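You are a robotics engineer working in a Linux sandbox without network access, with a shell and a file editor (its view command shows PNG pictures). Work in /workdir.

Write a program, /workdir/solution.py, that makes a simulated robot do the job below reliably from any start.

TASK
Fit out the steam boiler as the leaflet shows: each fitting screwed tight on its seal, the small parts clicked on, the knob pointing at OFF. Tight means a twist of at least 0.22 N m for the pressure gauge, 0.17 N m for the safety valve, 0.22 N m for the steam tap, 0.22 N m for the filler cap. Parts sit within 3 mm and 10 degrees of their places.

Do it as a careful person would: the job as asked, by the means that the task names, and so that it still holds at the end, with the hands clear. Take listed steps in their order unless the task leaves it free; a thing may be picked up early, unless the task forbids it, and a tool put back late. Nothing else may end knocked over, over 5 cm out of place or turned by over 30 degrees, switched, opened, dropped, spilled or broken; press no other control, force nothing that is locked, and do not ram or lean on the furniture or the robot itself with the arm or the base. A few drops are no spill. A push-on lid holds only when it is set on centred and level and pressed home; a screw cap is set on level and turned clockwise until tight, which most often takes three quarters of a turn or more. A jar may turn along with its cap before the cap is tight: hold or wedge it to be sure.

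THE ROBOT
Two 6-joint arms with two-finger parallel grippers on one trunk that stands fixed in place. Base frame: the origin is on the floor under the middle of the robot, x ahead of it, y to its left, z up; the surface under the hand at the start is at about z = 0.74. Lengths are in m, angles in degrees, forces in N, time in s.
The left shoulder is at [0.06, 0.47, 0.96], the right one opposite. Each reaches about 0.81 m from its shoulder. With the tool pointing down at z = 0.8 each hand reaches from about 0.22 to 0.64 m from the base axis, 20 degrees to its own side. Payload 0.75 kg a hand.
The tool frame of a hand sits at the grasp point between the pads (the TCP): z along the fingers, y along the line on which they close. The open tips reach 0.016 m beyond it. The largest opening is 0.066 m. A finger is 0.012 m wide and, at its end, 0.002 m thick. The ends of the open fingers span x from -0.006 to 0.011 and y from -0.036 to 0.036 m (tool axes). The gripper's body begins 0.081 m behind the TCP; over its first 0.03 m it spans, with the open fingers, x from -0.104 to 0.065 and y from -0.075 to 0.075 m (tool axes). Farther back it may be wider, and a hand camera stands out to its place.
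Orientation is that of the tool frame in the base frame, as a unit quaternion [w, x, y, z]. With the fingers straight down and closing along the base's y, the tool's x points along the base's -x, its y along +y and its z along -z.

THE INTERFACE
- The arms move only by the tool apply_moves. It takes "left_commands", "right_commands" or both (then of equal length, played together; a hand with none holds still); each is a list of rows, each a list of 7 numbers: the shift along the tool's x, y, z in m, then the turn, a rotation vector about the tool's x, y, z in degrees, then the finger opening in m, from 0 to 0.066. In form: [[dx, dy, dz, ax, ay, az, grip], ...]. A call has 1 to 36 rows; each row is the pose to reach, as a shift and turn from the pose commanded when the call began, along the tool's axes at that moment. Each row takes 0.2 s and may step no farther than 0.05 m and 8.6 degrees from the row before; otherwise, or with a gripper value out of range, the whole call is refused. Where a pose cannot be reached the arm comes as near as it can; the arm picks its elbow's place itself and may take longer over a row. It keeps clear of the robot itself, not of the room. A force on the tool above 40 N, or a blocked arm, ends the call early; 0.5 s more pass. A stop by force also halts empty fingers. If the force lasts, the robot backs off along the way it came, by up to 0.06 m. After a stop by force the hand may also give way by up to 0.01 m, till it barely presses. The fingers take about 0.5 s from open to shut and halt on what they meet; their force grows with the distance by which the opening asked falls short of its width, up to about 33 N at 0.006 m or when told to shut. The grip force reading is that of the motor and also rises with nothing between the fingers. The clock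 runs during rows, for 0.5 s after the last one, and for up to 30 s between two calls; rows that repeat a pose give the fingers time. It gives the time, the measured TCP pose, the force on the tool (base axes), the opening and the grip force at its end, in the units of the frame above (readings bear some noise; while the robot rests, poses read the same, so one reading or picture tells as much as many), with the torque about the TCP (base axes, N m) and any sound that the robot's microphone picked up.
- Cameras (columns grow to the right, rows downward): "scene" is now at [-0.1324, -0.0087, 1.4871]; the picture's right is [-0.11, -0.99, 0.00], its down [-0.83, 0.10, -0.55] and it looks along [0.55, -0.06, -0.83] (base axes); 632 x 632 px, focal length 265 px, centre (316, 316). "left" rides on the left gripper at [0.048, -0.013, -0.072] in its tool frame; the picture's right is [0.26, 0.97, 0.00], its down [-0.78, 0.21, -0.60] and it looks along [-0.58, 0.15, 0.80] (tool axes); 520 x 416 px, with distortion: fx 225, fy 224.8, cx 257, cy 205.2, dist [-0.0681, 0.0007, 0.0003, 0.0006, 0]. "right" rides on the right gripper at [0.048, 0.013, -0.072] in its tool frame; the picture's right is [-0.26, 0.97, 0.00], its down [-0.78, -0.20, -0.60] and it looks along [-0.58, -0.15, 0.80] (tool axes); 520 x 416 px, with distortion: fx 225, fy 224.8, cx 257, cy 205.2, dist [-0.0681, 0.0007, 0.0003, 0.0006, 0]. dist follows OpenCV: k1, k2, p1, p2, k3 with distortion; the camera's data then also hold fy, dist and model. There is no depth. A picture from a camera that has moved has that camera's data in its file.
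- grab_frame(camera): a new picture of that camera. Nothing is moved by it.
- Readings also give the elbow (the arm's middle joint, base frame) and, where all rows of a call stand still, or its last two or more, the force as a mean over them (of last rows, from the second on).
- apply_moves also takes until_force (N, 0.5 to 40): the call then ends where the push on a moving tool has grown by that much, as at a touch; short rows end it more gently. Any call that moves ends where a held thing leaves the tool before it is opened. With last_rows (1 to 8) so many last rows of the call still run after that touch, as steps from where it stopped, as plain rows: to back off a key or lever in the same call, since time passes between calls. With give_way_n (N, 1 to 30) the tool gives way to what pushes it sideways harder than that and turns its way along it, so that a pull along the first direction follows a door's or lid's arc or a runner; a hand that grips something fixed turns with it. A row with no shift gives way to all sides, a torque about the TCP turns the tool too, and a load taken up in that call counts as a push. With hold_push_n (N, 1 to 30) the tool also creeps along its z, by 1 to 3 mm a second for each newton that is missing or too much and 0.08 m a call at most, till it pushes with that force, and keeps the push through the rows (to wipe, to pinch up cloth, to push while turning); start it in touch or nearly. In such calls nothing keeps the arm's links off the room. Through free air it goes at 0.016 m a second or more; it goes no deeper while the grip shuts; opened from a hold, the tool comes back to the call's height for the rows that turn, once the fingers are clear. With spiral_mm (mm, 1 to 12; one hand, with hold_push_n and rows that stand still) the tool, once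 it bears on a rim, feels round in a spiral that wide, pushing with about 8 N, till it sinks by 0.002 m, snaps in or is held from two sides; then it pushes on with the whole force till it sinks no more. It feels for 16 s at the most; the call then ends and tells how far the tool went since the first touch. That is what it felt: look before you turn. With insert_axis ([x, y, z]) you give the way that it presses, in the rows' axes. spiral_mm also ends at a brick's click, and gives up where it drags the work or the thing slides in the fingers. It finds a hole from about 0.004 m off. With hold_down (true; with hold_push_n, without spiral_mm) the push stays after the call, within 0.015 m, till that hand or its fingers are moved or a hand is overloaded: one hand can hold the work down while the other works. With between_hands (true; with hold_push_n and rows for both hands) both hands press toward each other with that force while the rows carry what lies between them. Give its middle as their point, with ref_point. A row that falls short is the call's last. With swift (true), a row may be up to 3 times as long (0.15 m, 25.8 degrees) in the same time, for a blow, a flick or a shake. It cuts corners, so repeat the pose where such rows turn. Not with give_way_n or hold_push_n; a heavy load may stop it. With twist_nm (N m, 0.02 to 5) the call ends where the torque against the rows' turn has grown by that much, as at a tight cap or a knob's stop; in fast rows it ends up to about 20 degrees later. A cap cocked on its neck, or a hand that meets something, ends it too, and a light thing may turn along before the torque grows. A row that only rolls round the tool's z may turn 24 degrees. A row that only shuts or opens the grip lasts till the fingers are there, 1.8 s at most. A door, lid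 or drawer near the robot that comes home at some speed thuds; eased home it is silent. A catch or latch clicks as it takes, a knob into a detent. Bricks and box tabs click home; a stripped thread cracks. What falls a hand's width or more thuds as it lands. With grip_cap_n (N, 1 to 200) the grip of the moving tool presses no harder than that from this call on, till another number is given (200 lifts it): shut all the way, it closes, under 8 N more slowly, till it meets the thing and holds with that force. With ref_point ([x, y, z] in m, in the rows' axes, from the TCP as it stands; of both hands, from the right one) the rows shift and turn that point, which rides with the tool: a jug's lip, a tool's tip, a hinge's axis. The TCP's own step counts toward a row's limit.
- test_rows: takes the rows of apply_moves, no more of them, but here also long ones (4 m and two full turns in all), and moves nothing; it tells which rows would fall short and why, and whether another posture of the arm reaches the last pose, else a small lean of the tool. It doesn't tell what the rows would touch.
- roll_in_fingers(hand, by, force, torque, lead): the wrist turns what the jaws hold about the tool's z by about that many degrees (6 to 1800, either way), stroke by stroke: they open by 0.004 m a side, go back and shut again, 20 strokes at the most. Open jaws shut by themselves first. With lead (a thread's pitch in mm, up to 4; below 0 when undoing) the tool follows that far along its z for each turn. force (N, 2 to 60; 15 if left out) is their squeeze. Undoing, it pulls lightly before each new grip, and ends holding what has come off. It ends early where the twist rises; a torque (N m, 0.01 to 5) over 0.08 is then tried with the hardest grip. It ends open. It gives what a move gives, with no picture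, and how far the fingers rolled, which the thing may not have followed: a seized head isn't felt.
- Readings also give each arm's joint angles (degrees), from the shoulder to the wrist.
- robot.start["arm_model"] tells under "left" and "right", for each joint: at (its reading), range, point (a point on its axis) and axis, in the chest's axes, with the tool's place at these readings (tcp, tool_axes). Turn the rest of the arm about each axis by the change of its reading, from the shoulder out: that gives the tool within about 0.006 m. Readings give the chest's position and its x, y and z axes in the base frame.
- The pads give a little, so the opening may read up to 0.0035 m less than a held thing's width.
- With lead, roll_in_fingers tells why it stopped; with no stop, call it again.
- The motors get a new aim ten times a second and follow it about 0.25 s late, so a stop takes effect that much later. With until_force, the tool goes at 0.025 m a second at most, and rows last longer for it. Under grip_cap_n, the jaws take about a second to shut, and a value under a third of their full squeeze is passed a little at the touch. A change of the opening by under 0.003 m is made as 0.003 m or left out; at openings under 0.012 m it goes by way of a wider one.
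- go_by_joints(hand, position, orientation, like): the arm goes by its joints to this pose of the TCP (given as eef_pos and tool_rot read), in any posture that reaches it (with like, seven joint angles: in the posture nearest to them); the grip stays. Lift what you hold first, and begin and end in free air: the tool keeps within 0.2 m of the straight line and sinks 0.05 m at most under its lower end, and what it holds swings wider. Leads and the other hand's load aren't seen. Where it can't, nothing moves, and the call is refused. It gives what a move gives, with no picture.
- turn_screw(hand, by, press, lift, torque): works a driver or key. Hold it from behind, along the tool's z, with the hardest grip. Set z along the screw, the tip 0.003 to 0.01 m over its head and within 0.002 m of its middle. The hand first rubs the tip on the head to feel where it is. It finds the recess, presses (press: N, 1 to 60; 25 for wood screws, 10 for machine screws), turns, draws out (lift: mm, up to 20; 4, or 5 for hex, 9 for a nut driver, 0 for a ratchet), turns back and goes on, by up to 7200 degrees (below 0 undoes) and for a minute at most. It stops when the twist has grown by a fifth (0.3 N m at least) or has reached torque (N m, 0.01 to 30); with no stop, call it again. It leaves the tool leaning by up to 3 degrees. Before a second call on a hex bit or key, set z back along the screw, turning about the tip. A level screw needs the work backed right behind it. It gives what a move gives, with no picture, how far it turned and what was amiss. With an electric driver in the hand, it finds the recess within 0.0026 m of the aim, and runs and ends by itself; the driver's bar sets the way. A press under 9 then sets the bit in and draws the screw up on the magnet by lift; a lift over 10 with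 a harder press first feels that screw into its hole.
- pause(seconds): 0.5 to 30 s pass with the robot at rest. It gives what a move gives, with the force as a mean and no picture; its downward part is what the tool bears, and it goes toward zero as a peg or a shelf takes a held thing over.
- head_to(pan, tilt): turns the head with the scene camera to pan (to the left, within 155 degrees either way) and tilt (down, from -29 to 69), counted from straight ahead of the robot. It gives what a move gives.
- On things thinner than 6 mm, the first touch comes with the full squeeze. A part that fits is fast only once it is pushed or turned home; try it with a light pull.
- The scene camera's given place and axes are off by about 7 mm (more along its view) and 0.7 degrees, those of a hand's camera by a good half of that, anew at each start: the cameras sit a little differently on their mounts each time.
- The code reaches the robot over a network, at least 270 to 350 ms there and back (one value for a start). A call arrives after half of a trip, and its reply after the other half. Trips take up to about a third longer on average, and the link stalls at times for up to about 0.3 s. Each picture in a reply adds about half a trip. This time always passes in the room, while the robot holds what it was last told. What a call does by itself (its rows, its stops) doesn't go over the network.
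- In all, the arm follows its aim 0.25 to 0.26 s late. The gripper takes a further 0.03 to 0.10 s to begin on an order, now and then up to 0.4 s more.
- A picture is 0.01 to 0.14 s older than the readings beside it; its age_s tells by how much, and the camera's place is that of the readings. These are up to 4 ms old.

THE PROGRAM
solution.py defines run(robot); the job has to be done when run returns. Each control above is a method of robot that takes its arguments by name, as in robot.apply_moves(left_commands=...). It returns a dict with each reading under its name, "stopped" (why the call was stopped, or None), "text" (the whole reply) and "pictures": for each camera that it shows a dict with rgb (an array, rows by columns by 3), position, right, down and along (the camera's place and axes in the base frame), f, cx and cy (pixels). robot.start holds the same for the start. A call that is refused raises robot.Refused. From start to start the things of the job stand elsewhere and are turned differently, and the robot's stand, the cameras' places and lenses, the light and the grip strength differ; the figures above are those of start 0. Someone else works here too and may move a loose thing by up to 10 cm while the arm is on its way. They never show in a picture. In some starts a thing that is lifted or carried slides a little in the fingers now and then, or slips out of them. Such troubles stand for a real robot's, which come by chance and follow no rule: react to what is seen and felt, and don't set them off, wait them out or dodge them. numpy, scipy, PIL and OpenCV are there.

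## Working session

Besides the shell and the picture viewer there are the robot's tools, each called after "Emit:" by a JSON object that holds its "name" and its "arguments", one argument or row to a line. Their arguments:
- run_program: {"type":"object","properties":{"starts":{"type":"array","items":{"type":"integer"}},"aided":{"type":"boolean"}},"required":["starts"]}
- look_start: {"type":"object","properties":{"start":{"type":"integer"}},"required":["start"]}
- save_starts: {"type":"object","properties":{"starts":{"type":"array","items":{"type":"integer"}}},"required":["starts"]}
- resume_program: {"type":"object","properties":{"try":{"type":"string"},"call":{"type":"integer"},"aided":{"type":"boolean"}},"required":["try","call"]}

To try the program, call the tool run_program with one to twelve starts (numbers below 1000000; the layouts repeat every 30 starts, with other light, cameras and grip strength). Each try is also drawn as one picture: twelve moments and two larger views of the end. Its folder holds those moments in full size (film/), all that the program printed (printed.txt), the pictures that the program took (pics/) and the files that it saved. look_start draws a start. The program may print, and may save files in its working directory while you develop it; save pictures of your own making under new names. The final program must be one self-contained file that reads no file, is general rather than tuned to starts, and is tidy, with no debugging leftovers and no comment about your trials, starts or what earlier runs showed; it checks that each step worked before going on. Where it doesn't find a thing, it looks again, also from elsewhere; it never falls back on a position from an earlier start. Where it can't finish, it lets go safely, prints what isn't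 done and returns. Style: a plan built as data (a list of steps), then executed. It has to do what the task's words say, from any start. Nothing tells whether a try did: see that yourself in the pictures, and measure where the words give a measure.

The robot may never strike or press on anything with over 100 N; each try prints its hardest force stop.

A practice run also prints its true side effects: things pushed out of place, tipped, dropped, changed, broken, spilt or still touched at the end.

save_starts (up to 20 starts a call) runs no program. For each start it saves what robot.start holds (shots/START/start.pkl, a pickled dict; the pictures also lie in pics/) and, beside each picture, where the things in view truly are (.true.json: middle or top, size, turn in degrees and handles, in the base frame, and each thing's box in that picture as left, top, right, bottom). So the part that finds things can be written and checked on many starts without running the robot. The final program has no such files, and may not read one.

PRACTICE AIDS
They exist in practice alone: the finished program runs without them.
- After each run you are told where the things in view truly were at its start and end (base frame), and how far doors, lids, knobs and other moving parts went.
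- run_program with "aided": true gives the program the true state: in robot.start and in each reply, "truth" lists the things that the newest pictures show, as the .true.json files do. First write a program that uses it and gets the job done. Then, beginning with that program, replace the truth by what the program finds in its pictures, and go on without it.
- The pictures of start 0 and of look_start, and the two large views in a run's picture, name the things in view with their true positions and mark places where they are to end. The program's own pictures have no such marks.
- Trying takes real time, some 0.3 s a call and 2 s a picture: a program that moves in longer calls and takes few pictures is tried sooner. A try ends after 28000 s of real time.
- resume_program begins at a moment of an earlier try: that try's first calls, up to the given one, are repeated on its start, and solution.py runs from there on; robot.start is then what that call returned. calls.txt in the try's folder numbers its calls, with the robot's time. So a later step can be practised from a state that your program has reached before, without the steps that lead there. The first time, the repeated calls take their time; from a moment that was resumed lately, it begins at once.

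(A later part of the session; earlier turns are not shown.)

```bash
cd /workdir && ls runs/072_start37; for s in 37 61 65; do echo "#### $s"; cut -c1-200 runs/072_start$s/trace.txt | head -70; done
```

```text
calls.txt
ck_blue_seal.pkl
ck_green_seal.pkl
ck_red_seal.pkl
ck_survey.pkl
film.png
log.pkl
printed.txt
solution.py
trace.txt
#### 37
ck survey 49
missing []
== black seal t124 c49
 take black seal c49 left hold 0 lean 0 [0.543, 0.435, 0.764] y-54.0 t0
black seal, try 1: the black seal is not seen in the hand
  set c76 [278.  13. 742.] t0 [0.539, 0.435, 0.764] y-54.0 t0
 take black seal c83 left hold 0 lean 0 [0.539, 0.435, 0.764] y-54.0 t0
black seal, try 2: the black seal is not seen in the hand
  set c109 [280.  12. 742.] t0 [0.536, 0.436, 0.764] y-54.0 t0
 take black seal c116 left hold 0 lean 0 [0.536, 0.436, 0.764] y-54.0 t0
black seal, try 3: the black seal is not seen in the hand
  set c140 [279.  12. 742.] t0 [0.533, 0.436, 0.764] y-54.0 t30
 take black seal c147 left hold 0 lean 0 [0.533, 0.436, 0.764] y-54.0 t30
black seal, try 4: the black seal is not seen in the hand
FAILED black seal
  set c169 [279.  11. 742.] t0 [0.532, 0.437, 0.764] y-52.0 t29
== green seal t407 c173
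 take green seal c173 left hold 0 lean 30 [0.501, 0.491, 0.764] y-55.0 t0
  held w26.4 m0.59 [-1.4 -0.   3.  -0.3  1.2  0.7]
   sight c204 [-0.9  0.1  2.5 -0.  -0.1] m0.66 [0.494, 0.004, 0.869] y15.0 t6
   sight c223 [ 0.5 -1.3  4.6 -0.3 -1. ] m0.68 [0.495, 0.003, 0.872] y13.0 t6
  sink c232 n3 [ 0.2  0.2 -2.3  0.6 -0.4] w27.9 F21 [0.495, 0.005, 0.863] y13.0 t6 
   sight c233 [ 0.1 -0.3 -2.  -0.9 -3.5] m0.91 [0.495, 0.005, 0.863] y13.0 t6
  seat c236 [0.  0.7 3.6] tilt 0.6 head -166 [0.495, 0.006, 0.847] y12.0 t0
!! 266 stopped in row 2 (left hand): the force on the tool passed its limit at 40 N (the readings
  push c267 n19 left 1.8 click 0 l lean 32 [-0.6  0.6] [0.495, 0.005, 0.847] y13.0 t0
  seat c270 [ 0.4 -0.1  3.7] tilt 0.9 head -165 [0.495, 0.005, 0.847] y13.0 t0
ck green_seal 270
== red seal t548 c270
 take red seal c270 left hold 0 lean 15 [0.481, 0.391, 0.764] y-55.0 t0
  held w26.0 m0.92 [ 0.1  0.1  0.1 -0.2 -1.  -4.4]
   sight c295 [-0.3 -0.1  5.2  0.5  0.3] m0.94 [0.494, 0.105, 0.87] y-7.0 t1
  sink c304 n3 [ 0.  -1.4  0.4  0.2  0.4] w26.0 F9 [0.494, 0.104, 0.864] y-7.0 t1 
   sight c305 [-0.3 -1.5 -0.2  0.6  1.3] m0.90 [0.494, 0.104, 0.864] y-7.0 t1
  sink c311 n0 [-0.1  0.4 -0.2  1.3  1.2] w26.0 F18 [0.495, 0.106, 0.863] y-7.0 t1 
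   sight c312 [ 0.2  0.3 -1.5  1.2  1. ] m0.90 [0.495, 0.106, 0.863] y-7.0 t1
  seat c315 [ 0.2 -0.  18.9] tilt 1.3 head -178 [0.495, 0.106, 0.863] y-7.0 t1
  push c340 n15 left 0.0 click 0 l lean 15 [0.6 0.2] [0.495, 0.106, 0.847] y-7.0 t0
  seat c343 [-0.3  0.5  4.4] tilt 0.5 head 179 [0.495, 0.106, 0.847] y-7.0 t0
ck red_seal 343
== blue seal t656 c343
 take blue seal c343 left hold 0 lean 0 [0.441, 0.448, 0.764] y-55.0 t0
  held w22.9 m0.91 [-0.4  0.2 -0.4 -0.1 -2.4 -2.4]
   sight c374 [-0.5  0.7  6.   2.6  1.4] m0.94 [0.494, 0.205, 0.87] y176.0 t4
  sink c379 n2 [0.7 0.1 0.3 2.5 1.5] w22.9 F21 [0.495, 0.205, 0.863] y175.0 t4 
   sight c380 [ 0.5 -0.2 -1.5  2.9  1.5] m0.91 [0.495, 0.205, 0.863] y175.0 t4
  seat c383 [ 0.9 -0.7 17.7] tilt 0.6 head 5 [0.495, 0.205, 0.863] y175.0 t4
  push c410 n12 left 0.3 click 0 l lean 1 [-0.4  0. ] [0.494, 0.206, 0.847] y175.0 t0
  seat c413 [-0.1  0.8  3.2] tilt 0.6 head 10 [0.494, 0.206, 0.847] y175.0 t0
ck blue_seal 413
END t775 cpu 60 c419 black seal FAILED
#### 61
ck survey 56
missing []
== black seal t141 c56
 take black seal c56 left hold 0 lean 7 [0.584, 0.378, 0.764] y-89.0 t0
black seal, try 1: the black seal is not seen in the hand
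  set c84 [340.  58. 742.] t0 [0.584, 0.377, 0.764] y-85.0 t0
 take black seal c91 left hold 0 lean 7 [0.584, 0.377, 0.764] y-85.0 t0
black seal, try 2: the black seal is not seen in the hand
  set c114 [339.  59. 742.] t0 [0.584, 0.377, 0.764] y-80.0 t0
 take black seal c121 left hold 0 lean 7 [0.584, 0.377, 0.764] y-80.0 t0
black seal, try 3: the black seal is not seen in the hand
  set c146 [339.  61. 742.] t0 [0.581, 0.377, 0.764] y-73.0 t0
 take black seal c153 left hold 0 lean 7 [0.581, 0.377, 0.764] y-73.0 t0
black seal, try 4: the black seal is not seen in the hand
FAILED black seal
  set c180 [339.  61. 742.] t0 [0.58, 0.377, 0.764] y-70.0 t0
== green seal t425 c184
 take green seal c184 left hold 0 lean 44 [0.579, 0.447, 0.764] y-89.0 t0
  held w25.2 m0.59 [-2.2 -0.3  2.  -2.4 -0.7  3.6]
green seal, try 1: something is in the way of the left hand
  set c213 [412. 348. 742.] t0 [0.4, 0.356, 0.742] y-113.0 t0
 take green seal c220 left hold 1 lean 45 [0.4, 0.356, 0.742] y-113.0 t0
  held w26.6 m1.01 [-1.3  0.2  5.2 -2.4  1.1  3.7]
green seal, try 2: the green seal is not seen in the hand
  set c255 [412. 347. 742.] t0 [0.626, 0.032, 0.742] y-151.0 t0
green seal, try 3: no hand can get at the green seal
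green seal, try 4: no hand can get at the green seal
FAILED green seal
== red seal t672 c286
 take red seal c286 left hold 0 lean 30 [0.505, 0.377, 0.764] y-89.0 t0
  held w25.2 m1.07 [ 0.1  0.   0.7 -0.7  0.4  0.4]
   sight c309 [ 0.5  0.3  5.2 -0.2  0.1] m1.06 [0.546, 0.056, 0.869] y-78.0 t0
  sink c313 n3 [ 0.6 -0.3 -0.2 -0.1  0. ] w25.2 F9 [0.545, 0.055, 0.863] y-78.0 t0 
   sight c314 [ 0.5 -0.3 -0.8 -0.6 -0.2] m1.06 [0.545, 0.055, 0.863] y-78.0 t0
  seat c317 [ 0.5 -0.2 20.6] tilt 1.8 head 103 [0.546, 0.055, 0.863] y-78.0 t0
red seal, try 1: something is in the way of the left hand
 take red seal c328 left hold 1 lean 34 [0.546, 0.055, 0.863] y-78.0 t0
  held w23.7 m1.05 [ 0.8  0.  -0.  -1.1 -0.9  0.5]
   sight c354 [-0.8  1.   4.3 -0.1  0.6] m1.06 [0.544, 0.056, 0.868] y-81.0 t3
  sink c363 n3 [ 0.4  0.6 -0.6 -1.   1.4] w23.7 F19 [0.546, 0.056, 0.863] y-80.0 t4 
   sight c364 [ 0.4  0.7 -1.2 -0.6  1.8] m0.99 [0.546, 0.056, 0.863] y-80.0 t4
  seat c367 [ 0.6  0.7 19.9] tilt 0.4 head -1 [0.546, 0.056, 0.863] y-80.0 t4
  push c394 n16 left 0.4 click 0 l lean 30 [0.3 0. ] [0.545, 0.056, 0.847] y-79.0 t0
  seat c397 [-0.   0.8  5.2] tilt 0.6 head 0 [0.545, 0.056, 0.847] y-79.0 t0
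ck red_seal 397
END t841 cpu 90 c403 black seal FAILED; green seal FAILED; red seal +1
#### 65
ck survey 53
missing []
== black seal t118 c53
 take black seal c53 left hold 0 lean 0 [0.549, 0.326, 0.764] y-101.0 t0
black seal, try 1: the black seal is not seen in the hand
  set c80 [339. 301. 742.] t0 [0.546, 0.326, 0.764] y-101.0 t0
 take black seal c87 left hold 0 lean 0 [0.546, 0.326, 0.764] y-101.0 t0
  held w46.7 m0.81 [-1.9  0.9  7.7 -0.4 -6.   4.6]
black seal, try 2: the black seal is not seen in the hand
  set c112 [339. 300. 742.] t0 [0.508, 0.24, 0.742] y-143.0 t0
 take black seal c119 left hold 1 lean 8 [0.508, 0.24, 0.742] y-143.0 t0
black seal, try 3: the black seal is not seen in the hand
  set c145 [291.   1. 742.] t0 [0.505, 0.24, 0.742] y-145.0 t0
 take black seal c167 left hold 1 lean 16 [0.505, 0.24, 0.742] y-145.0 t0
black seal, try 4: the black seal is not seen in the hand
FAILED black seal
  set c191 [292.   2. 742.] t0 [0.505, 0.24, 0.742] y-147.0 t0
== green seal t453 c194
 take green seal c194 left hold 0 lean 37 [0.559, 0.395, 0.764] y-102.0 t0
green seal, try 1: the green seal is not seen in the hand
  set c217 [351. 312. 742.] t0 [0.56, 0.396, 0.764] y-99.0 t0
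 take green seal c225 left hold 0 lean 37 [0.56, 0.396, 0.764] y-99.0 t0
  held w23.5 m0.59 [ 1.2  0.   1.7 -0.2  0.1  1.5]
   sight c251 [-0.1  0.3  3.6 -0.2  0.6] m0.60 [0.493, -0.043, 0.869] y-87.0 t2
  sink c254 n2 [ 1.7 -1.6  4.3 -0.4 -0.2] w23.5 F5 [0.495, -0.045, 0.869] y-87.0 t3 
   sight c255 [ 1.9 -2.3  2.7 -0.9 -0.8] m0.64 [0.495, -0.045, 0.869] y-87.0 t3
  sink c261 n0 [-1.   1.1 -1.5  0.   0.2] w23.6 F16 [0.493, -0.042, 0.864] y-83.0 t14 
green seal, try 2: the green seal is not seen in the hand
  set c273 [351. 311. 742.] t0 [0.357, 0.309, 0.742] y-172.0 t0
 take green seal c280 left hold 1 lean 37 [0.357, 0.309, 0.742] y-172.0 t0
green seal, try 3: the green seal is not seen in the hand
  set c308 [352. 310. 742.] t0 [0.359, 0.309, 0.742] y-170.0 t0
 take green seal c315 left hold 1 lean 37 [0.359, 0.309, 0.742] y-170.0 t0
green seal, try 4: the green seal is not seen in the hand
FAILED green seal
  set c341 [352. 311. 742.] t0 [0.361, 0.304, 0.742] y-165.0 t0
== red seal t732 c345
 take red seal c345 left hold 0 lean 22 [0.473, 0.343, 0.764] y-101.0 t0
  held w25.0 m1.02 [ 0.5  0.   0.5 -1.3 -0.1 -3. ]
   sight c369 [-0.4  1.2  6.   0.4  0.2] m1.04 [0.494, 0.056, 0.87] y-65.0 t1
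  sink c378 n3 [ 0.1 -0.2  0.4  0.2  0.2] w25.0 F19 [0.495, 0.055, 0.863] y-65.0 t1 
   sight c379 [ 0.5 -0.1 -0.9  0.2 -0. ] m0.99 [0.495, 0.055, 0.863] y-65.0 t1
  seat c382 [ 0.6 -0.3 19.6] tilt 0.4 head 116 [0.495, 0.055, 0.863] y-66.0 t1
  push c412 n15 left 2.1 click 0 l lean 23 [ 0.6 -1. ] [0.494, 0.055, 0.847] y-66.0 t0
  seat c415 [-0.3 -0.   3.6] tilt 0.4 head 117 [0.494, 0.055, 0.847] y-66.0 t0
  push c441 n15 left -0.8 click 0 l lean 23 [-0.7  0.4] [0.494, 0.055, 0.847] y-66.0 t0
  seat c444 [-0.5  0.2  4.5] tilt 0.5 head 117 [0.494, 0.055, 0.847] y-66.0 t0
ck red_seal 444
END t885 cpu 95 c449 black seal FAILED; green seal FAILED
```

```bash
cd /workdir/dev && cat cs.py; python3 cs.py 072_start37 49-70; ls ../runs/071_start37 ../runs/*/pics 2>/dev/null | head -40; ls ../pics | head; ls ../shots | head -3
```

```text
from lib import *
run=sys.argv[1]
LOG=getlog(run);calls=[(n,k,o) for n,k,o in LOG if not n.startswith('note') and n!='start']
for rng in sys.argv[2:]:
    a,b=map(int,(rng+'-'+rng).split('-')[:2])
    for i in range(a,b+1):
        n,k,o=calls[i-1]
        if n=='grab_frame': print(i,'pic',k['camera']);continue
        s='left' if 'left_commands' in k or k.get('hand')=='left' else 'right';rows=k.get(s+'_commands',[[0]*7])
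        w,x,y,z=o[s+'_tool_rot'];T=pose(o[s+'_eef_pos'],Rotation.from_quat([x,y,z,w]).as_matrix())
        print(i,n[:2],s[0],len(rows),'p',(T[:3,3]*1e3).round(),'q',solve(s,T).round(),'F',np.round(o[s+'_contact_force']),'w%.1f/%.1f g%.0f'%(o[s+'_gripper_width']*1e3,rows[-1][6]*1e3,o[s+'_grasp_force']),(o['stopped'] or '')[8:70])
49 pic right
50 ap r 19 p [ 302. -424. 1060.] q [ 12. -22. 112.  -1.  90.   2.] F [12.  0.  4.] w66.0/66.0 g0 
51 ap l 15 p [546. 437. 816.] q [ -4.  36.  84.   1.  59. -85.] F [ 5. -2.  5.] w62.0/62.4 g0 
52 pic left
53 ap l 7 p [542. 438. 788.] q [ -4.  38.  86.   1.  54. -85.] F [ 4. -0.  6.] w62.0/62.4 g0 
54 pic left
55 ap l 3 p [542. 438. 781.] q [ -4.  39.  86.   0.  54. -85.] F [-16.   1.   4.] w62.0/62.4 g0 
56 ap l 2 p [544. 438. 777.] q [ -4.  40.  86.   0.  54. -85.] F [-15.   0.   5.] w62.0/62.4 g0 
57 ap l 2 p [544. 439. 774.] q [ -4.  40.  86.   0.  54. -84.] F [-16.  -1.   4.] w62.0/62.4 g0 
58 ap l 2 p [545. 438. 775.] q [ -4.  40.  86.   0.  53. -84.] F [-7. -0.  5.] w62.0/62.4 g0 
59 ap l 2 p [546. 438. 774.] q [ -4.  40.  86.   0.  53. -85.] F [-1. -0.  4.] w62.0/62.4 g0 
60 ap l 2 p [544. 439. 774.] q [ -4.  40.  85.   0.  54. -85.] F [-8.  0.  3.] w62.0/62.4 g0 
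61 ap l 2 p [544. 438. 774.] q [ -4.  40.  86.   0.  53. -85.] F [ 2. -1.  4.] w62.0/62.4 g0 
62 ap l 2 p [544. 437. 774.] q [ -4.  40.  86.  -0.  54. -85.] F [-10.   1.   3.] w49.0/45.1 g16 
63 ap l 2 p [544. 437. 774.] q [ -4.  40.  86.   0.  54. -85.] F [ 8. -0.  1.] w49.6/48.4 g5 
64 ap l 18 p [541. 437. 785.] q [ -4.  39.  85.  -0.  56. -85.] F [ 9. -2.  1.] w48.0/48.4 g0 in row 11 (left hand): the held thing left the tool; the comma
65 go l 1 p [540. 437. 785.] q [ -4.  39.  86.  -0.  56. -85.] F [-8.  0. -3.] w48.0/0.0 g1 
66 ap l 7 p [539. 437. 810.] q [ -4.  36.  85.  -0.  59. -84.] F [-3. -1. -9.] w48.0/48.4 g0 
67 pic left
68 ap l 1 p [539. 437. 810.] q [ -4.  36.  85.  -0.  59. -84.] F [15. -1. -2.] w48.0/48.4 g0 
69 ap l 11 p [538. 437. 850.] q [ -4.  33.  83.  -0.  65. -85.] F [-2.  0. -9.] w48.0/48.4 g0 
70 ap l 34 p [284.  10. 801.] q [-64.  42.  77.   0.  60. -94.] F [ 2. -4.  5.] w48.0/48.4 g0 
../runs/002_start1/pics:
000_scene.png

../runs/071_start37:
calls.txt
ck_black_seal.pkl
ck_green_seal.pkl
ck_ready_red_lens.pkl
ck_survey.pkl
film.png
log.pkl
printed.txt
solution.py
trace.txt
0
1
10
```

```bash
cd /workdir && for s in 37 60 61 64 65 69 70 71 74 76 78 79; do echo "#### $s"; awk '/== black/,/== green/' runs/071_start$s/trace.txt | cut -c1-150 | head -30; done 2>/dev/null | head -190
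```

```text
#### 37
== black seal t492 c217
 plan black seal c217 cost 0.6 left hold 0 final True tilts 0 0
  touch c251 err [-0.2 -0.1 -5.2  0.1  0.1  0. ] w 49.6 [0.403, 0.204, 0.872] y178.0 t1 
  seat c254 [ 0.3 -0.4 29. ] tilt 0.9 head -1 [0.403, 0.204, 0.872] y178.0 t1
  push c293 n6 f18 left 0.5 click 0 l lean 0 [-0.5 -1. ] 0
  seat c296 [0.8 0.1 4.3] tilt 2.9 head -1 [0.404, 0.205, 0.847] y178.0 t0
ck black_seal 296
== green seal t599 c296
#### 60
== black seal t381 c176
 plan black seal c176 cost 0.6 left hold 0 final True tilts 0 0
  touch c219 err [-0.5 -0.4 -5.5 -0.1 -0.1 -0. ] w 49.6 [0.402, 0.104, 0.872] y179.0 t0 
  seat c222 [-0.1 -0.1 23. ] tilt 18.6 head 2 [0.403, 0.105, 0.865] y180.0 t19
  push c256 n8 f24 left 11.3 click 0 l lean 1 [1.  1.8] 20
!! 257 stopped in row 5 (left hand): the force on the tool passed its limit at 49 N (the readings
black seal, try 1: the left arm was stopped: stopped in row 5 (left hand): the force on the tool passed its limit at 49 N (the readings are from after
!! 259 stopped in row 10 (left hand): the force on the tool passed its limit at 43 N (the reading
!! 302 stopped in row 1 (left hand): the force on the tool passed its limit at 40 N (the readings
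  push c303 n8 f24 left 5.6 click 0 l lean 1 [ 0.8 -1. ] 37
  seat c306 [-0.   2.6 24.7] tilt 37.2 head 179 [0.403, 0.109, 0.867] y177.0 t37
!! 332 stopped in row 1 (left hand): the force on the tool passed its limit at 40 N (the readings
  push c333 n8 f24 left 26.2 click 0 l lean 2 [-0.2  0.6] 37
black seal, try 2: the left arm was stopped: stopped in row 3 (left hand): the held thing left the tool; the commanded pose is now the measured one
  push c378 n8 f24 left 6.4 click 0 l lean 0 [ 0.8 -0.2] 36
  seat c381 [ 0.4  2.3 23.5] tilt 35.6 head 171 [0.403, 0.109, 0.866] y177.0 t36
  push c404 n8 f24 left 25.8 click 0 l lean 1 [0.2 0.9] 31
  seat c407 [-0.1  1.3 25.1] tilt 31.8 head 172 [0.403, 0.108, 0.867] y177.0 t31
!! 439 stopped in row 1 (left hand): the force on the tool passed its limit at 40 N (the readings
  push c440 n8 f24 left 7.0 click 0 l lean 1 [-0.3  0.4] 36
  seat c443 [ 0.2  2.3 24. ] tilt 35.5 head 178 [0.403, 0.109, 0.866] y177.0 t36
  push c469 n8 f24 left 24.7 click 0 l lean 1 [0.8 0.3] 33
  seat c472 [ 0.2  1.7 25.3] tilt 36.9 head -180 [0.403, 0.109, 0.866] y180.0 t36
  push c506 n8 f24 left 6.3 click 0 l lean 0 [ 0.6 -0.1] 36
  seat c509 [-0.1  2.1 24. ] tilt 35.3 head -178 [0.403, 0.109, 0.866] y180.0 t36
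black seal, try 3: the black seal does not go down
FAILED black seal
== green seal t801 c515
#### 61
== black seal t396 c159
 plan black seal c159 cost 0.7 left hold 0 final True tilts 0 0
  touch c211 err [-0.1 -0.3 -3.6 -0.1 -0.1 -0.1] w 49.2 [0.454, 0.154, 0.872] y-178.0 t1 
  seat c214 [ 0.4  0.3 24. ] tilt 18.4 head 6 [0.453, 0.156, 0.867] y-177.0 t17
  push c254 n8 f24 left 1.2 click 0 l lean 1 [-0.2  0.4] 0
  seat c257 [0.2 0.  4.1] tilt 1.4 head 4 [0.453, 0.155, 0.847] y-179.0 t0
ck black_seal 257
== red seal t516 c257
 plan red seal c257 cost 1.0 left hold 0 final True tilts 30 30
  touch c292 err [ 0.7 -1.1 -1.1 -0.3 -0.1 -0.6] w 26.3 [0.546, 0.054, 0.863] y164.0 t3 
  seat c295 [ 0.5 -0.8 19.3] tilt 1.2 head -15 [0.546, 0.054, 0.862] y164.0 t6
  push c326 n11 f24 left 1.1 click 0 l lean 30 [-0.4  0.1] 0
  seat c329 [ 0.3 -0.3  3.5] tilt 0.6 head -16 [0.545, 0.055, 0.847] y165.0 t0
ck red_seal 329
== blue seal t616 c329
 plan blue seal c329 cost 0.4 left hold 0 final True tilts 15 15
  touch c381 err [-0.8  0.2 -1.4  0.2  0.2  0. ] w 22.9 [0.544, 0.155, 0.862] y159.0 t2 
  seat c384 [-0.6  0.2 19.6] tilt 0.5 head -16 [0.544, 0.155, 0.862] y159.0 t2
  push c413 n11 f24 left 1.2 click 0 l lean 23 [-0.6  0.2] 0
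  seat c416 [-0.1  0.1  4.2] tilt 0.4 head -16 [0.545, 0.155, 0.847] y159.0 t0
ck blue_seal 416
== strainer t733 c416
 plan strainer c416 cost 0.1 left hold 0 final True tilts 0 0
  in c454 err [ 0.3 -0.7  0.3 -0.4 -0.2  0.3] w 3.0 [0.453, 0.154, 0.868] y179.0 t0 
ck strainer 457
== filler cap t787 c457
 plan filler cap c457 cost 2.3 right hold 0 final False tilts 22 23
 plan filler cap c481 cost 0.0 left hold 0 final True tilts 0 0
  touch c508 err [ 0.8 -0.9 17.8  0.  -0.   0.1] w 47.7 [0.454, 0.155, 0.895] y-155.0 t2 
  rub n1 0.1,1.8,-2.5
#### 64
== black seal t715 c295
 plan black seal c295 cost 0.7 left hold 0 final True tilts 7 7
black seal, try 1: the black seal is not seen in the hand
 plan black seal c324 cost 0.7 left hold 0 final True tilts 7 7
  touch c352 err [ 0.1  0.6 -3.6  0.1 -0.3  0.1] w 49.1 [0.453, 0.155, 0.872] y-178.0 t0 
  seat c355 [ 0.2  0.4 29. ] tilt 1.4 head -1 [0.453, 0.155, 0.872] y-178.0 t1
  push c387 n6 f18 left -0.0 click 0 l lean 0 [-0.6  0.5] 0
  seat c390 [ 1.2 -0.4  4.4] tilt 2.3 head -1 [0.454, 0.155, 0.847] y-178.0 t0
ck black_seal 390
END t890 cpu 169 c395 ready pressure gauge FAILED; ready red lens FAILED; ready blue stopper +1; black seal +1
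#### 65
== black seal t422 c182
 plan black seal c182 cost 0.6 left hold 0 final True tilts 1 0
  touch c209 err [ 0.5  0.1 -4.  -0.1 -0.2 -0.1] w 49.6 [0.403, 0.155, 0.872] y179.0 t0 
  seat c212 [-0.1  0.3 29.2] tilt 0.8 head 0 [0.403, 0.155, 0.872] y179.0 t0
  push c244 n11 f21 left -0.1 click 0 l lean 0 [ 0.5 -0.5] 0
  seat c247 [-0.5  0.8  5. ] tilt 0.6 head 2 [0.402, 0.156, 0.847] y179.0 t0
ck black_seal 247
== green seal t511 c247
#### 69
== black seal t128 c50
 plan black seal c50 cost 0.7 left hold 0 final True tilts 7 8
  touch c98 err [-0.1 -0.4 -4.2  0.1 -0.  -0.1] w 49.3 [0.453, 0.156, 0.872] y180.0 t1 
  seat c101 [-0.1 -0.4 23.4] tilt 19.2 head 5 [0.452, 0.155, 0.866] y-179.0 t19
!! 130 stopped in row 1 (left hand): the force on the tool passed its limit at 40 N (the readings
  push c131 n7 f18 left 0.9 click 0 l lean 1 [ 2.  -2.2] 0
  seat c134 [-0.6  0.2  3.4] tilt 1.9 head 6 [0.452, 0.155, 0.847] y-179.0 t0
ck black_seal 134
== green seal t264 c134
#### 70
== black seal t488 c201
 plan black seal c201 cost 0.6 left hold 0 final True tilts 0 0
  touch c247 err [ 1.1 -0.3 -4.3 -0.  -0.2  0. ] w 49.1 [0.404, 0.154, 0.872] y-179.0 t1 
  seat c250 [ 0.8 -0.6 29. ] tilt 0.9 head -1 [0.404, 0.154, 0.872] y-179.0 t1
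  push c275 n9 f18 left 0.5 click 0 l lean 1 [-0.  -0.7] 0
  seat c278 [ 1.3 -0.5  4.2] tilt 0.9 head -1 [0.404, 0.154, 0.847] y-179.0 t0
ck black_seal 278
== green seal t584 c278
#### 71
== black seal t334 c149
 plan black seal c149 cost 0.9 left hold 0 final True tilts 14 15
black seal, try 1: the black seal is not seen in the hand
 plan black seal c184 cost 0.9 left hold 0 final True tilts 14 15
black seal, try 2: the black seal is not seen in the hand
 plan black seal c217 cost 0.9 left hold 0 final True tilts 14 15
black seal, try 3: the black seal is not seen in the hand
FAILED black seal
== green seal t518 c248
#### 74
#### 76
== black seal t357 c168
 plan black seal c168 cost 0.6 left hold 0 final True tilts 0 0
  touch c197 err [-0.3 -0.8 -5.4 -0.2  0.1  0.1] w 49.0 [0.453, 0.154, 0.872] y180.0 t0 
  seat c200 [-0.2 -0.9 29.8] tilt 0.4 head -2 [0.453, 0.154, 0.872] y180.0 t0
  push c236 n6 f18 left -0.3 click 0 l lean 1 [0.  0.5] 0
  seat c239 [-0.3 -0.5  4.2] tilt 0.7 head -3 [0.453, 0.154, 0.847] y179.0 t0
ck black_seal 239
== red seal t445 c239
 plan red seal c239 cost 0.8 left hold 0 final True tilts 30 30
  touch c269 err [ 0.8 -0.3 -1.4 -0.1 -0.3  0.1] w 24.3 [0.546, 0.055, 0.862] y-81.0 t1 
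  seat c272 [ 0.8 -0.3 20.4] tilt 0.6 head 107 [0.546, 0.055, 0.862] y-81.0 t1
  push c300 n9 f18 left -1.0 click 0 l lean 30 [ 0.6 -0.2] 0
  seat c303 [0.2 0.5 4. ] tilt 0.3 head 107 [0.545, 0.056, 0.847] y-82.0 t0
ck red_seal 303
== blue seal t526 c303
 plan blue seal c303 cost 0.2 left hold 0 final True tilts 15 15
  touch c338 err [ 0.5 -0.4 -1.6 -0.1  0.1  0. ] w 21.7 [0.546, 0.155, 0.863] y144.0 t4 
  seat c341 [ 0.8 -0.4 19.9] tilt 1.4 head -31 [0.546, 0.155, 0.863] y144.0 t4
  push c368 n8 f18 left -0.9 click 0 l lean 14 [ 0.5 -0.5] 0
  seat c371 [ 0.1 -0.5  4.4] tilt 0.7 head -32 [0.545, 0.155, 0.847] y144.0 t0
ck blue_seal 371
== strainer t623 c371
 plan strainer c371 cost 0.1 left hold 0 final True tilts 7 7
strainer, try 1: the fingers missed the strainer
 plan strainer c392 cost 0.1 left hold 0 final True tilts 0 0
  in c433 err [ 0.6 -0.8  0.5 -0.5 -0.4 -0.2] w 2.7 [0.453, 0.154, 0.868] y-2.0 t1 
ck strainer 436
== filler cap t719 c436
 plan filler cap c436 cost 0.2 left hold 0 final True tilts 15 15
  touch c469 err [ 2.3 -0.3 19.1 -0.1 -0.4 -0.3] w 48.6 [0.455, 0.155, 0.896] y68.0 t1 
#### 78
== black seal t516 c188
 plan black seal c188 cost 1.2 left hold 0 final True tilts 22 22
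black seal, try 1: the black seal is not seen in the hand
 plan black seal c222 cost 1.1 left hold 0 final True tilts 22 22
black seal, try 2: the black seal is not seen in the hand
 plan black seal c256 cost 1.1 left hold 0 final True tilts 22 22
black seal, try 3: the black seal is not seen in the hand
FAILED black seal
== green seal t743 c292
#### 79
== black seal t184 c66
 plan black seal c66 cost 0.6 left hold 0 final True tilts 0 0
  touch c97 err [ 0.8 -0.4 -3.9 -0.  -0.4  0. ] w 49.6 [0.403, 0.154, 0.871] y-176.0 t6 
  seat c100 [ 0.2 -0.3 27. ] tilt 4.8 head -1 [0.403, 0.154, 0.87] y-176.0 t6
  push c135 n6 f18 left 0.2 click 0 l lean 0 [-0.   0.1] 0
  seat c138 [0.5 0.1 3.9] tilt 3.5 head 2 [0.403, 0.155, 0.847] y-176.0 t0
ck black_seal 138
== green seal t277 c138
```

```bash
cd /workdir/dev && python3 cs.py 072_start65 282-300 ; echo; python3 cs.py 072_start65 196-208; echo;  python3 cs.py 072_start65 227-242; echo; python3 cs.py 072_start65 347-362; cat ../dev/src_v6/f_things.py | grep -A8 "def seal"
```

```text
282 ap l 9 p [339. 287. 799.] q [ -53.   17.  138.   75.   36. -136.] F [ 2. -3.  4.] w41.8/41.9 g0 
283 pic left
284 ap l 8 p [339. 292. 770.] q [ -52.   22.  138.   82.   34. -144.] F [-6.  6.  6.] w41.8/41.9 g0 
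285 pic left
286 ap l 4 p [342. 291. 762.] q [ -52.   25.  137.   84.   34. -146.] F [-4.  7.  6.] w41.8/41.9 g0 
287 ap l 2 p [342. 291. 758.] q [ -52.   26.  137.   85.   34. -148.] F [-4.  8.  7.] w41.8/41.9 g0 
288 ap l 2 p [343. 290. 756.] q [ -52.   26.  137.   86.   34. -148.] F [-5.  4.  6.] w41.8/41.9 g0 
289 ap l 2 p [342. 290. 755.] q [ -52.   26.  137.   86.   34. -149.] F [-3.  5.  7.] w41.8/41.9 g0 
290 ap l 2 p [342. 290. 755.] q [ -52.   26.  137.   86.   34. -148.] F [-7.  6. 10.] w41.3/41.9 g0 
291 ap l 2 p [342. 290. 755.] q [ -52.   26.  137.   86.   34. -148.] F [-4.  4. 10.] w41.3/41.9 g0 
292 ap l 2 p [342. 290. 755.] q [ -52.   26.  137.   86.   34. -149.] F [-3.  3.  7.] w41.3/41.9 g0 
293 ap l 2 p [342. 290. 755.] q [ -52.   26.  137.   86.   34. -149.] F [-2.  7.  9.] w41.5/41.9 g0 
294 ap l 2 p [342. 289. 754.] q [ -52.   26.  137.   86.   33. -149.] F [-1.  0.  9.] w32.0/30.9 g4 
295 ap l 2 p [342. 289. 754.] q [ -52.   26.  137.   86.   33. -149.] F [-0.  1. 12.] w25.2/26.9 g4 
296 ap l 19 p [344. 287. 794.] q [ -52.   18.  137.   75.   35. -135.] F [  8.  -7. -10.] w28.1/26.9 g0 
297 pic left
298 ap l 1 p [342. 288. 794.] q [ -52.   18.  137.   74.   35. -135.] F [ 1.  2. -4.] w28.1/26.9 g0 
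299 ap l 12 p [344. 290. 834.] q [ -52.   10.  137.   65.   38. -123.] F [ 0.  3. -9.] w28.1/26.9 g0 
300 ap l 4 p [348. 290. 799.] q [ -52.   19.  132.   63.   41. -135.] F [-6. 10.  4.] w28.1/26.9 g0 

196 pic left
197 ap l 7 p [551. 398. 787.] q [  3.  35. 103. -57.  34. 110.] F [-0. -1.  5.] w40.6/40.9 g0 
198 pic left
199 ap l 2 p [548. 398. 779.] q [  3.  36. 103. -57.  34. 110.] F [-10.  -0.   5.] w40.6/40.9 g0 
200 ap l 2 p [548. 398. 774.] q [  3.  36. 103. -59.  34. 112.] F [-12.  -0.   5.] w40.6/40.9 g0 
201 ap l 2 p [550. 398. 771.] q [  3.  37. 103. -60.  34. 112.] F [-13.   0.   7.] w40.6/40.9 g0 
202 ap l 2 p [551. 398. 772.] q [  3.  37. 103. -59.  34. 111.] F [-15.  -2.   5.] w29.1/23.6 g29 
203 ap l 2 p [551. 398. 772.] q [  3.  37. 103. -59.  34. 111.] F [-8. -0.  5.] w29.2/26.9 g16 
204 ap l 17 p [553. 398. 785.] q [  3.  35. 103. -58.  34. 109.] F [4. 1. 1.] w26.9/26.9 g0 in row 9 (left hand): the held thing left the tool; the comman
205 go l 1 p [552. 398. 784.] q [  3.  35. 103. -58.  34. 109.] F [-4. -2. -2.] w26.9/0.0 g0 
206 ap l 8 p [552. 398. 812.] q [  3.  31. 103. -53.  37. 103.] F [ 6.  0. -9.] w26.9/26.9 g0 
207 pic left
208 ap l 1 p [551. 398. 812.] q [  3.  32. 103. -53.  37. 103.] F [-4. -1. -2.] w26.9/26.9 g0 

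227 pic left
228 ap l 11 p [551. 396. 789.] q [  2.  34. 103. -57.  35. 109.] F [ 4. -0.  5.] w40.1/40.9 g0 
229 pic left
230 ap l 3 p [549. 400. 777.] q [  3.  36. 103. -58.  34. 111.] F [-8. -0.  5.] w40.1/40.9 g0 
231 ap l 2 p [549. 401. 772.] q [  3.  37. 103. -58.  34. 112.] F [-11.  -0.   6.] w40.1/40.9 g0 
232 ap l 2 p [550. 400. 771.] q [  3.  37. 103. -60.  34. 112.] F [-11.  -0.   6.] w40.1/40.9 g0 
233 ap l 2 p [550. 399. 771.] q [  3.  37. 103. -60.  34. 112.] F [-13.  -0.   6.] w40.1/40.9 g0 
234 ap l 2 p [550. 399. 771.] q [  3.  37. 103. -60.  34. 112.] F [-13.  -1.   3.] w29.1/23.1 g30 
235 ap l 2 p [550. 399. 771.] q [  3.  37. 103. -60.  34. 112.] F [-12.   0.   4.] w29.2/26.4 g19 
236 ap l 17 p [552. 399. 783.] q [  3.  35. 103. -59.  34. 110.] F [4. 1. 0.] w23.5/26.4 g1 in row 9 (left hand): the held thing left the tool; the comman
237 go l 1 p [552. 399. 783.] q [  3.  35. 103. -58.  34. 109.] F [-1. -2. -2.] w23.5/0.0 g2 
238 ap l 8 p [553. 399. 813.] q [  3.  31. 103. -54.  36. 104.] F [10.  0. -9.] w23.5/26.4 g1 
239 pic left
240 ap l 29 p [486. -56. 920.] q [-53.  44.  58.  10.  38. -10.] F [ 5. -4.  6.] w23.5/26.4 g1 
241 pic left
242 ap l 2 p [484. -55. 914.] q [-53.  44.  59.  10.  37. -10.] F [ 4. -4.  5.] w23.5/26.4 g1 

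347 pic left
348 ap l 7 p [470. 343. 789.] q [ -8.  28. 108. -30.  41. 105.] F [ 4. -1.  6.] w38.4/37.5 g0 
349 pic left
350 ap l 2 p [469. 344. 781.] q [ -8.  30. 108. -30.  40. 105.] F [4. 0. 5.] w38.4/37.5 g0 
351 ap l 2 p [469. 344. 776.] q [ -8.  30. 108. -31.  39. 106.] F [0. 1. 6.] w38.4/37.5 g0 
352 ap l 2 p [468. 343. 773.] q [ -8.  31. 108. -32.  39. 106.] F [-1.  1.  4.] w38.4/37.5 g0 
353 ap l 2 p [468. 343. 773.] q [ -8.  31. 108. -32.  39. 106.] F [-7.  1.  4.] w38.4/37.5 g0 
354 ap l 2 p [469. 343. 773.] q [ -8.  31. 108. -32.  39. 106.] F [-4.  2.  4.] w38.4/37.5 g0 
355 ap l 2 p [469. 342. 773.] q [ -8.  31. 108. -32.  39. 106.] F [-7.  2.  4.] w24.5/20.2 g28 
356 ap l 2 p [470. 342. 773.] q [ -8.  31. 108. -32.  38. 106.] F [-6.  1.  4.] w25.0/23.5 g9 
357 ap l 17 p [470. 342. 813.] q [ -9.  26. 107. -28.  44. 101.] F [-2.  1. -9.] w25.0/23.5 g9 
358 pic left
359 ap l 22 p [492.  44. 915.] q [-45.  37.  66.   1.  52.   7.] F [ 4. -3.  6.] w25.0/23.5 g10 
360 pic left
361 ap l 2 p [491.  45. 907.] q [-45.  37.  67.   2.  50.   7.] F [ 6. -4.  5.] w25.0/23.5 g9 
362 ap l 2 p [489.  46. 901.] q [-45.  37.  68.   1.  49.   7.] F [ 3. -4.  4.] w25.0/23.5 g10 
def seal(name, colour, inner, outer, cradle=None):
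    """A small ring is pinched lightly. A big one is cradled off its peg, and else taken by its wall."""
    chord = np.sqrt(inner ** 2 - HALF_TIP ** 2)
    holds = [Hold(0.2, 2 * outer - 2.2, leans=(0, 55), loose=True)] if cradle is None else \
        [Hold(-10.5, cradle, 12, leans=(0, 30), loose=True),
         Hold(0.6, outer - chord, aside=(outer + chord) / 2, leans=(0, 55))]
    return Thing(name, colour, ring(colour, inner, outer, 4), [post(outer, 0, 4)], holds=holds, squeeze=20)
```

```bash
cd /workdir && for s in 37 60 65 69 70 71 76 78 79; do echo "#### $s"; awk '/== green seal/,/== red seal/' runs/071_start$s/trace.txt | cut -c1-130 | head -22; done 2>/dev/null | head -150; grep -n -A16 "def hook_on" dev/src_v6/k_mates.py
```

```text
#### 37
== green seal t599 c296
 plan green seal c296 cost 1.4 left hold 0 final True tilts 30 30
green seal, try 1: the green seal is not seen in the hand
!! 321 stopped in row 1 (left hand): the force on the tool passed its limit at 40 N (the readings
green seal, try 2: the left arm was stopped: stopped in row 1 (left hand): the force on the tool passed its limit at 40 N (the rea
 plan green seal c340 cost 1.4 left hold 0 final True tilts 30 30
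  touch c368 err [-0.7  0.  -3.9 -0.2 -0.  -0.3] w 25.7 [0.495, 0.005, 0.863] y-151.0 t3 
  seat c371 [ 0.1  0.5 19.6] tilt 23.0 head 20 [0.495, 0.006, 0.861] y-150.0 t4
  push c399 n10 f24 left 0.7 click 0 l lean 30 [-0.5  0.6] 0
  seat c402 [ 0.6 -0.7  3.2] tilt 0.9 head 20 [0.496, 0.004, 0.847] y-150.0 t0
ck green_seal 402
== blue seal t768 c402
 plan blue seal c402 cost 0.0 left hold 0 final True tilts 0 0
  touch c428 err [ 2.3 -1.   2.1 -0.4 -0.3  0.2] w 22.9 [0.497, 0.204, 0.867] y-179.0 t4 
  seat c431 [ 2.4 -1.2 13.5] tilt 25.6 head 8 [0.497, 0.202, 0.86] y-165.0 t55
  push c454 n1 f3 left -2.8 click 0 l lean 0 [1.3 1.4] 90
blue seal, try 1: the blue seal is not seen on its site
blue seal, try 2: the blue seal is nowhere to be seen
FAILED blue seal
END t1105 cpu 154 c538 EXC; ready safety valve FAILED; ready red lens +1; green seal +2; blue seal FAILED
#### 60
== green seal t801 c515
 plan green seal c515 cost 7.9 left hold 0 final False tilts 0 0
 plan green seal c539 cost 4.8 right hold 1 final True tilts 7 8
  touch c572 err [-2.2  1.  -0.2  0.  -0.  -0. ] w 6.7 [0.494, -0.095, 0.863] y-80.0 t10 
  seat c575 [-0.7 -0.8  7. ] tilt 3.0 head 88 [0.494, -0.095, 0.847] y-74.0 t0
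  push c604 n6 f18 left 0.4 click 0 r lean 16 [-1.2 -0.4] 0
  seat c607 [-0.6 -0.4  4.8] tilt 1.9 head 88 [0.494, -0.095, 0.847] y-74.0 t0
ck green_seal 607
END t947 cpu 87 c614 ready red lens FAILED; black seal FAILED
#### 65
== green seal t511 c247
 plan green seal c247 cost 2.6 left hold 0 final True tilts 30 30
  touch c281 err [-0.3  0.6 -4.7  0.1  0.1 -0.1] w 27.5 [0.495, -0.044, 0.861] y-74.0 t5 
  seat c284 [-0.3  0.2 12.7] tilt 33.8 head 110 [0.495, -0.046, 0.847] y-76.0 t0
  push c320 n6 f18 left -1.4 click 0 r lean 23 [-0.3  0.5] 0
  seat c323 [-0.  -0.3  4. ] tilt 1.5 head 112 [0.495, -0.046, 0.847] y-77.0 t0
ck green_seal 323
== red seal t632 c323
#### 69
== green seal t264 c134
 plan green seal c134 cost 8.5 left hold 0 final False tilts 7 7
 plan green seal c161 cost 5.2 right hold 1 final True tilts 30 30
  touch c247 err [-1.1  1.1 -0.6 -0.2  0.  -0.3] w 3.7 [0.544, -0.046, 0.862] y-67.0 t10 
  seat c250 [-0.4  0.2 19. ] tilt 9.9 head 124 [0.544, -0.045, 0.862] y-55.0 t11
  push c287 n8 f24 left 0.8 click 0 r lean 31 [-0.3 -0.9] 0
  seat c290 [ 0.  -0.4  4.6] tilt 0.2 head 127 [0.545, -0.045, 0.847] y-57.0 t0
ck green_seal 290
== red seal t495 c290
#### 70
== green seal t584 c278
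 plan green seal c278 cost 2.8 left hold 0 final True tilts 30 30
  touch c314 err [ 1.2 -0.1 -4.2 -0.  -0.3  0.1] w 27.3 [0.495, -0.044, 0.861] y-142.0 t11 
  seat c317 [-0.1  0.8 10.1] tilt 32.5 head 30 [0.495, -0.044, 0.847] y-142.0 t0
  push c349 n6 f18 left -0.3 click 0 r lean 23 [-0.  -0.3] 0
  seat c352 [0.2 0.9 4.3] tilt 1.5 head 33 [0.495, -0.044, 0.847] y-142.0 t0
ck green_seal 352
== red seal t686 c352
#### 71
== green seal t518 c248
 plan green seal c248 cost 7.5 left hold 0 final False tilts 7 8
green seal, try 1: the green seal is not seen in the hand
 plan green seal c283 cost 4.2 right hold 1 final True tilts 7 8
  touch c318 err [ 0.  -0.   0.7 -0.2 -0.7 -0.2] w 6.5 [0.496, -0.196, 0.864] y-141.0 t11 
  seat c321 [-1.8  0.1 13.8] tilt 1.4 head -0 [0.49, -0.195, 0.859] y-118.0 t58
  push c346 n8 f24 left 16.1 click 0 r lean 2 [-3.3 -0.3] 61
  seat c349 [-1.6 -1.1 15.7] tilt 30.0 head -1 [0.49, -0.197, 0.859] y-122.0 t61
  push c374 n2 f6 left -3.7 click 0 r lean 1 [ 2.2 -0.3] 90
green seal, try 2: the green seal is not seen on its site
  escape green seal c386 t726 [ 484. -205.  858.] tilt 59 [0.488, -0.196, 0.859] y-128.0 t70 n13 None
 plan filler cap c388 cost 0.0 right hold 0 final True tilts 1 0
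  escape green seal c414 t782 [ 484. -205.  858.] tilt 59 [0.488, -0.196, 0.859] y-128.0 t70 n13 None
 plan safety valve c418 cost 0.1 right hold 0 final True tilts 9 9
green seal, try 3: the arm cannot reach that far
FAILED green seal
END t855 cpu 95 c452 ready steam tap +0; black seal FAILED; green seal FAILED
#### 76
#### 78
== green seal t743 c292
 plan green seal c292 cost 7.9 left hold 0 final False tilts 7 7
 plan green seal c318 cost 4.2 right hold 1 final True tilts 7 7
  touch c351 err [-0.4 -2.   0.4  0.5  0.   0.2] w 6.5 [0.544, -0.195, 0.863] y-174.0 t11 
  seat c354 [ 0.5  0.3 16.4] tilt 32.7 head 9 [0.541, -0.196, 0.859] y-174.0 t52
!! 377 stopped in row 1 (right hand): the force on the tool passed its limit at 40 N (the reading
green seal, try 1: the right arm was stopped: stopped in row 1 (right hand): the force on the tool passed its limit at 40 N (the r
  escape green seal c388 t882 [ 540. -187.  846.] tilt 8 [0.541, -0.206, 0.859] y-173.0 t90 n3 None
green seal, try 2: no hand can get at the green seal
green seal, try 3: the green seal is nowhere to be seen
FAILED green seal
END t1158 cpu 244 c468 ready pressure gauge FAILED; black seal FAILED; green seal FAILED
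#### 79
== green seal t277 c138
 plan green seal c138 cost 3.9 left hold 0 final True tilts 30 30
green seal, try 1: the green seal is not seen in the hand
 plan green seal c171 cost 3.9 left hold 0 final True tilts 30 30
  touch c201 err [ 0.3 -0.7  0.5 -0.4 -0.1  0. ] w 25.8 [0.495, -0.046, 0.868] y-5.0 t2 
  seat c204 [ 0.3 -0.3 18.2] tilt 2.6 head 166 [0.495, -0.045, 0.862] y-5.0 t10
  push c234 n9 f18 left -0.3 click 0 r lean 23 [-0.7 -1.3] 0
  seat c237 [ 0.  -0.3  3.9] tilt 0.8 head 165 [0.495, -0.046, 0.847] y-4.0 t0
ck green_seal 237
== red seal t436 c237
72:    def hook_on(self, arm, step, rest):
73-        """Hooks the far side of a ring that is held by its wall over its stud, and draws it into line."""
74-        wall = apply(inverse(arm.in_hand), arm.grasp.point) * [1, 1, 0]
75-        along = rot('z', heading(wall))
76-        dip = rot('y', -np.degrees(4.2 * MM / (2 * norm(wall) - 2 * MM)))
77-        rest = rest @ along @ shift(norm(wall) - 1.5 * MM) @ dip @ shift(-norm(wall)) @ inverse(along)
78-        target = self.line_up(arm, step.site, rest, step.entry * MM)
79-        arm.sink(target, arm.in_hand[:3, 3], patience=2)
80-        pull = (self.boiler @ rest)[:3, :3] @ unit(wall) * [1, 1, 0] * 3.5 * MM
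81-        arm.home_in(pose(pull + UP * (arm.tool - target)[2, 3]) @ target, arm.in_hand[:3, 3], MM)
82-        self.report_peck(arm, step, (0, 0), target)
83-
84-    def lay_seal(self, thing, step):
85-        """Lays a seal over the tip of its stud and presses it down, crosswise each time that it tilts and sticks."""
86-        if not self.is_on(thing, step):
87-            arm, rest = self.fetch(thing, step)
88-            if arm.grasp.hold.aside:
```

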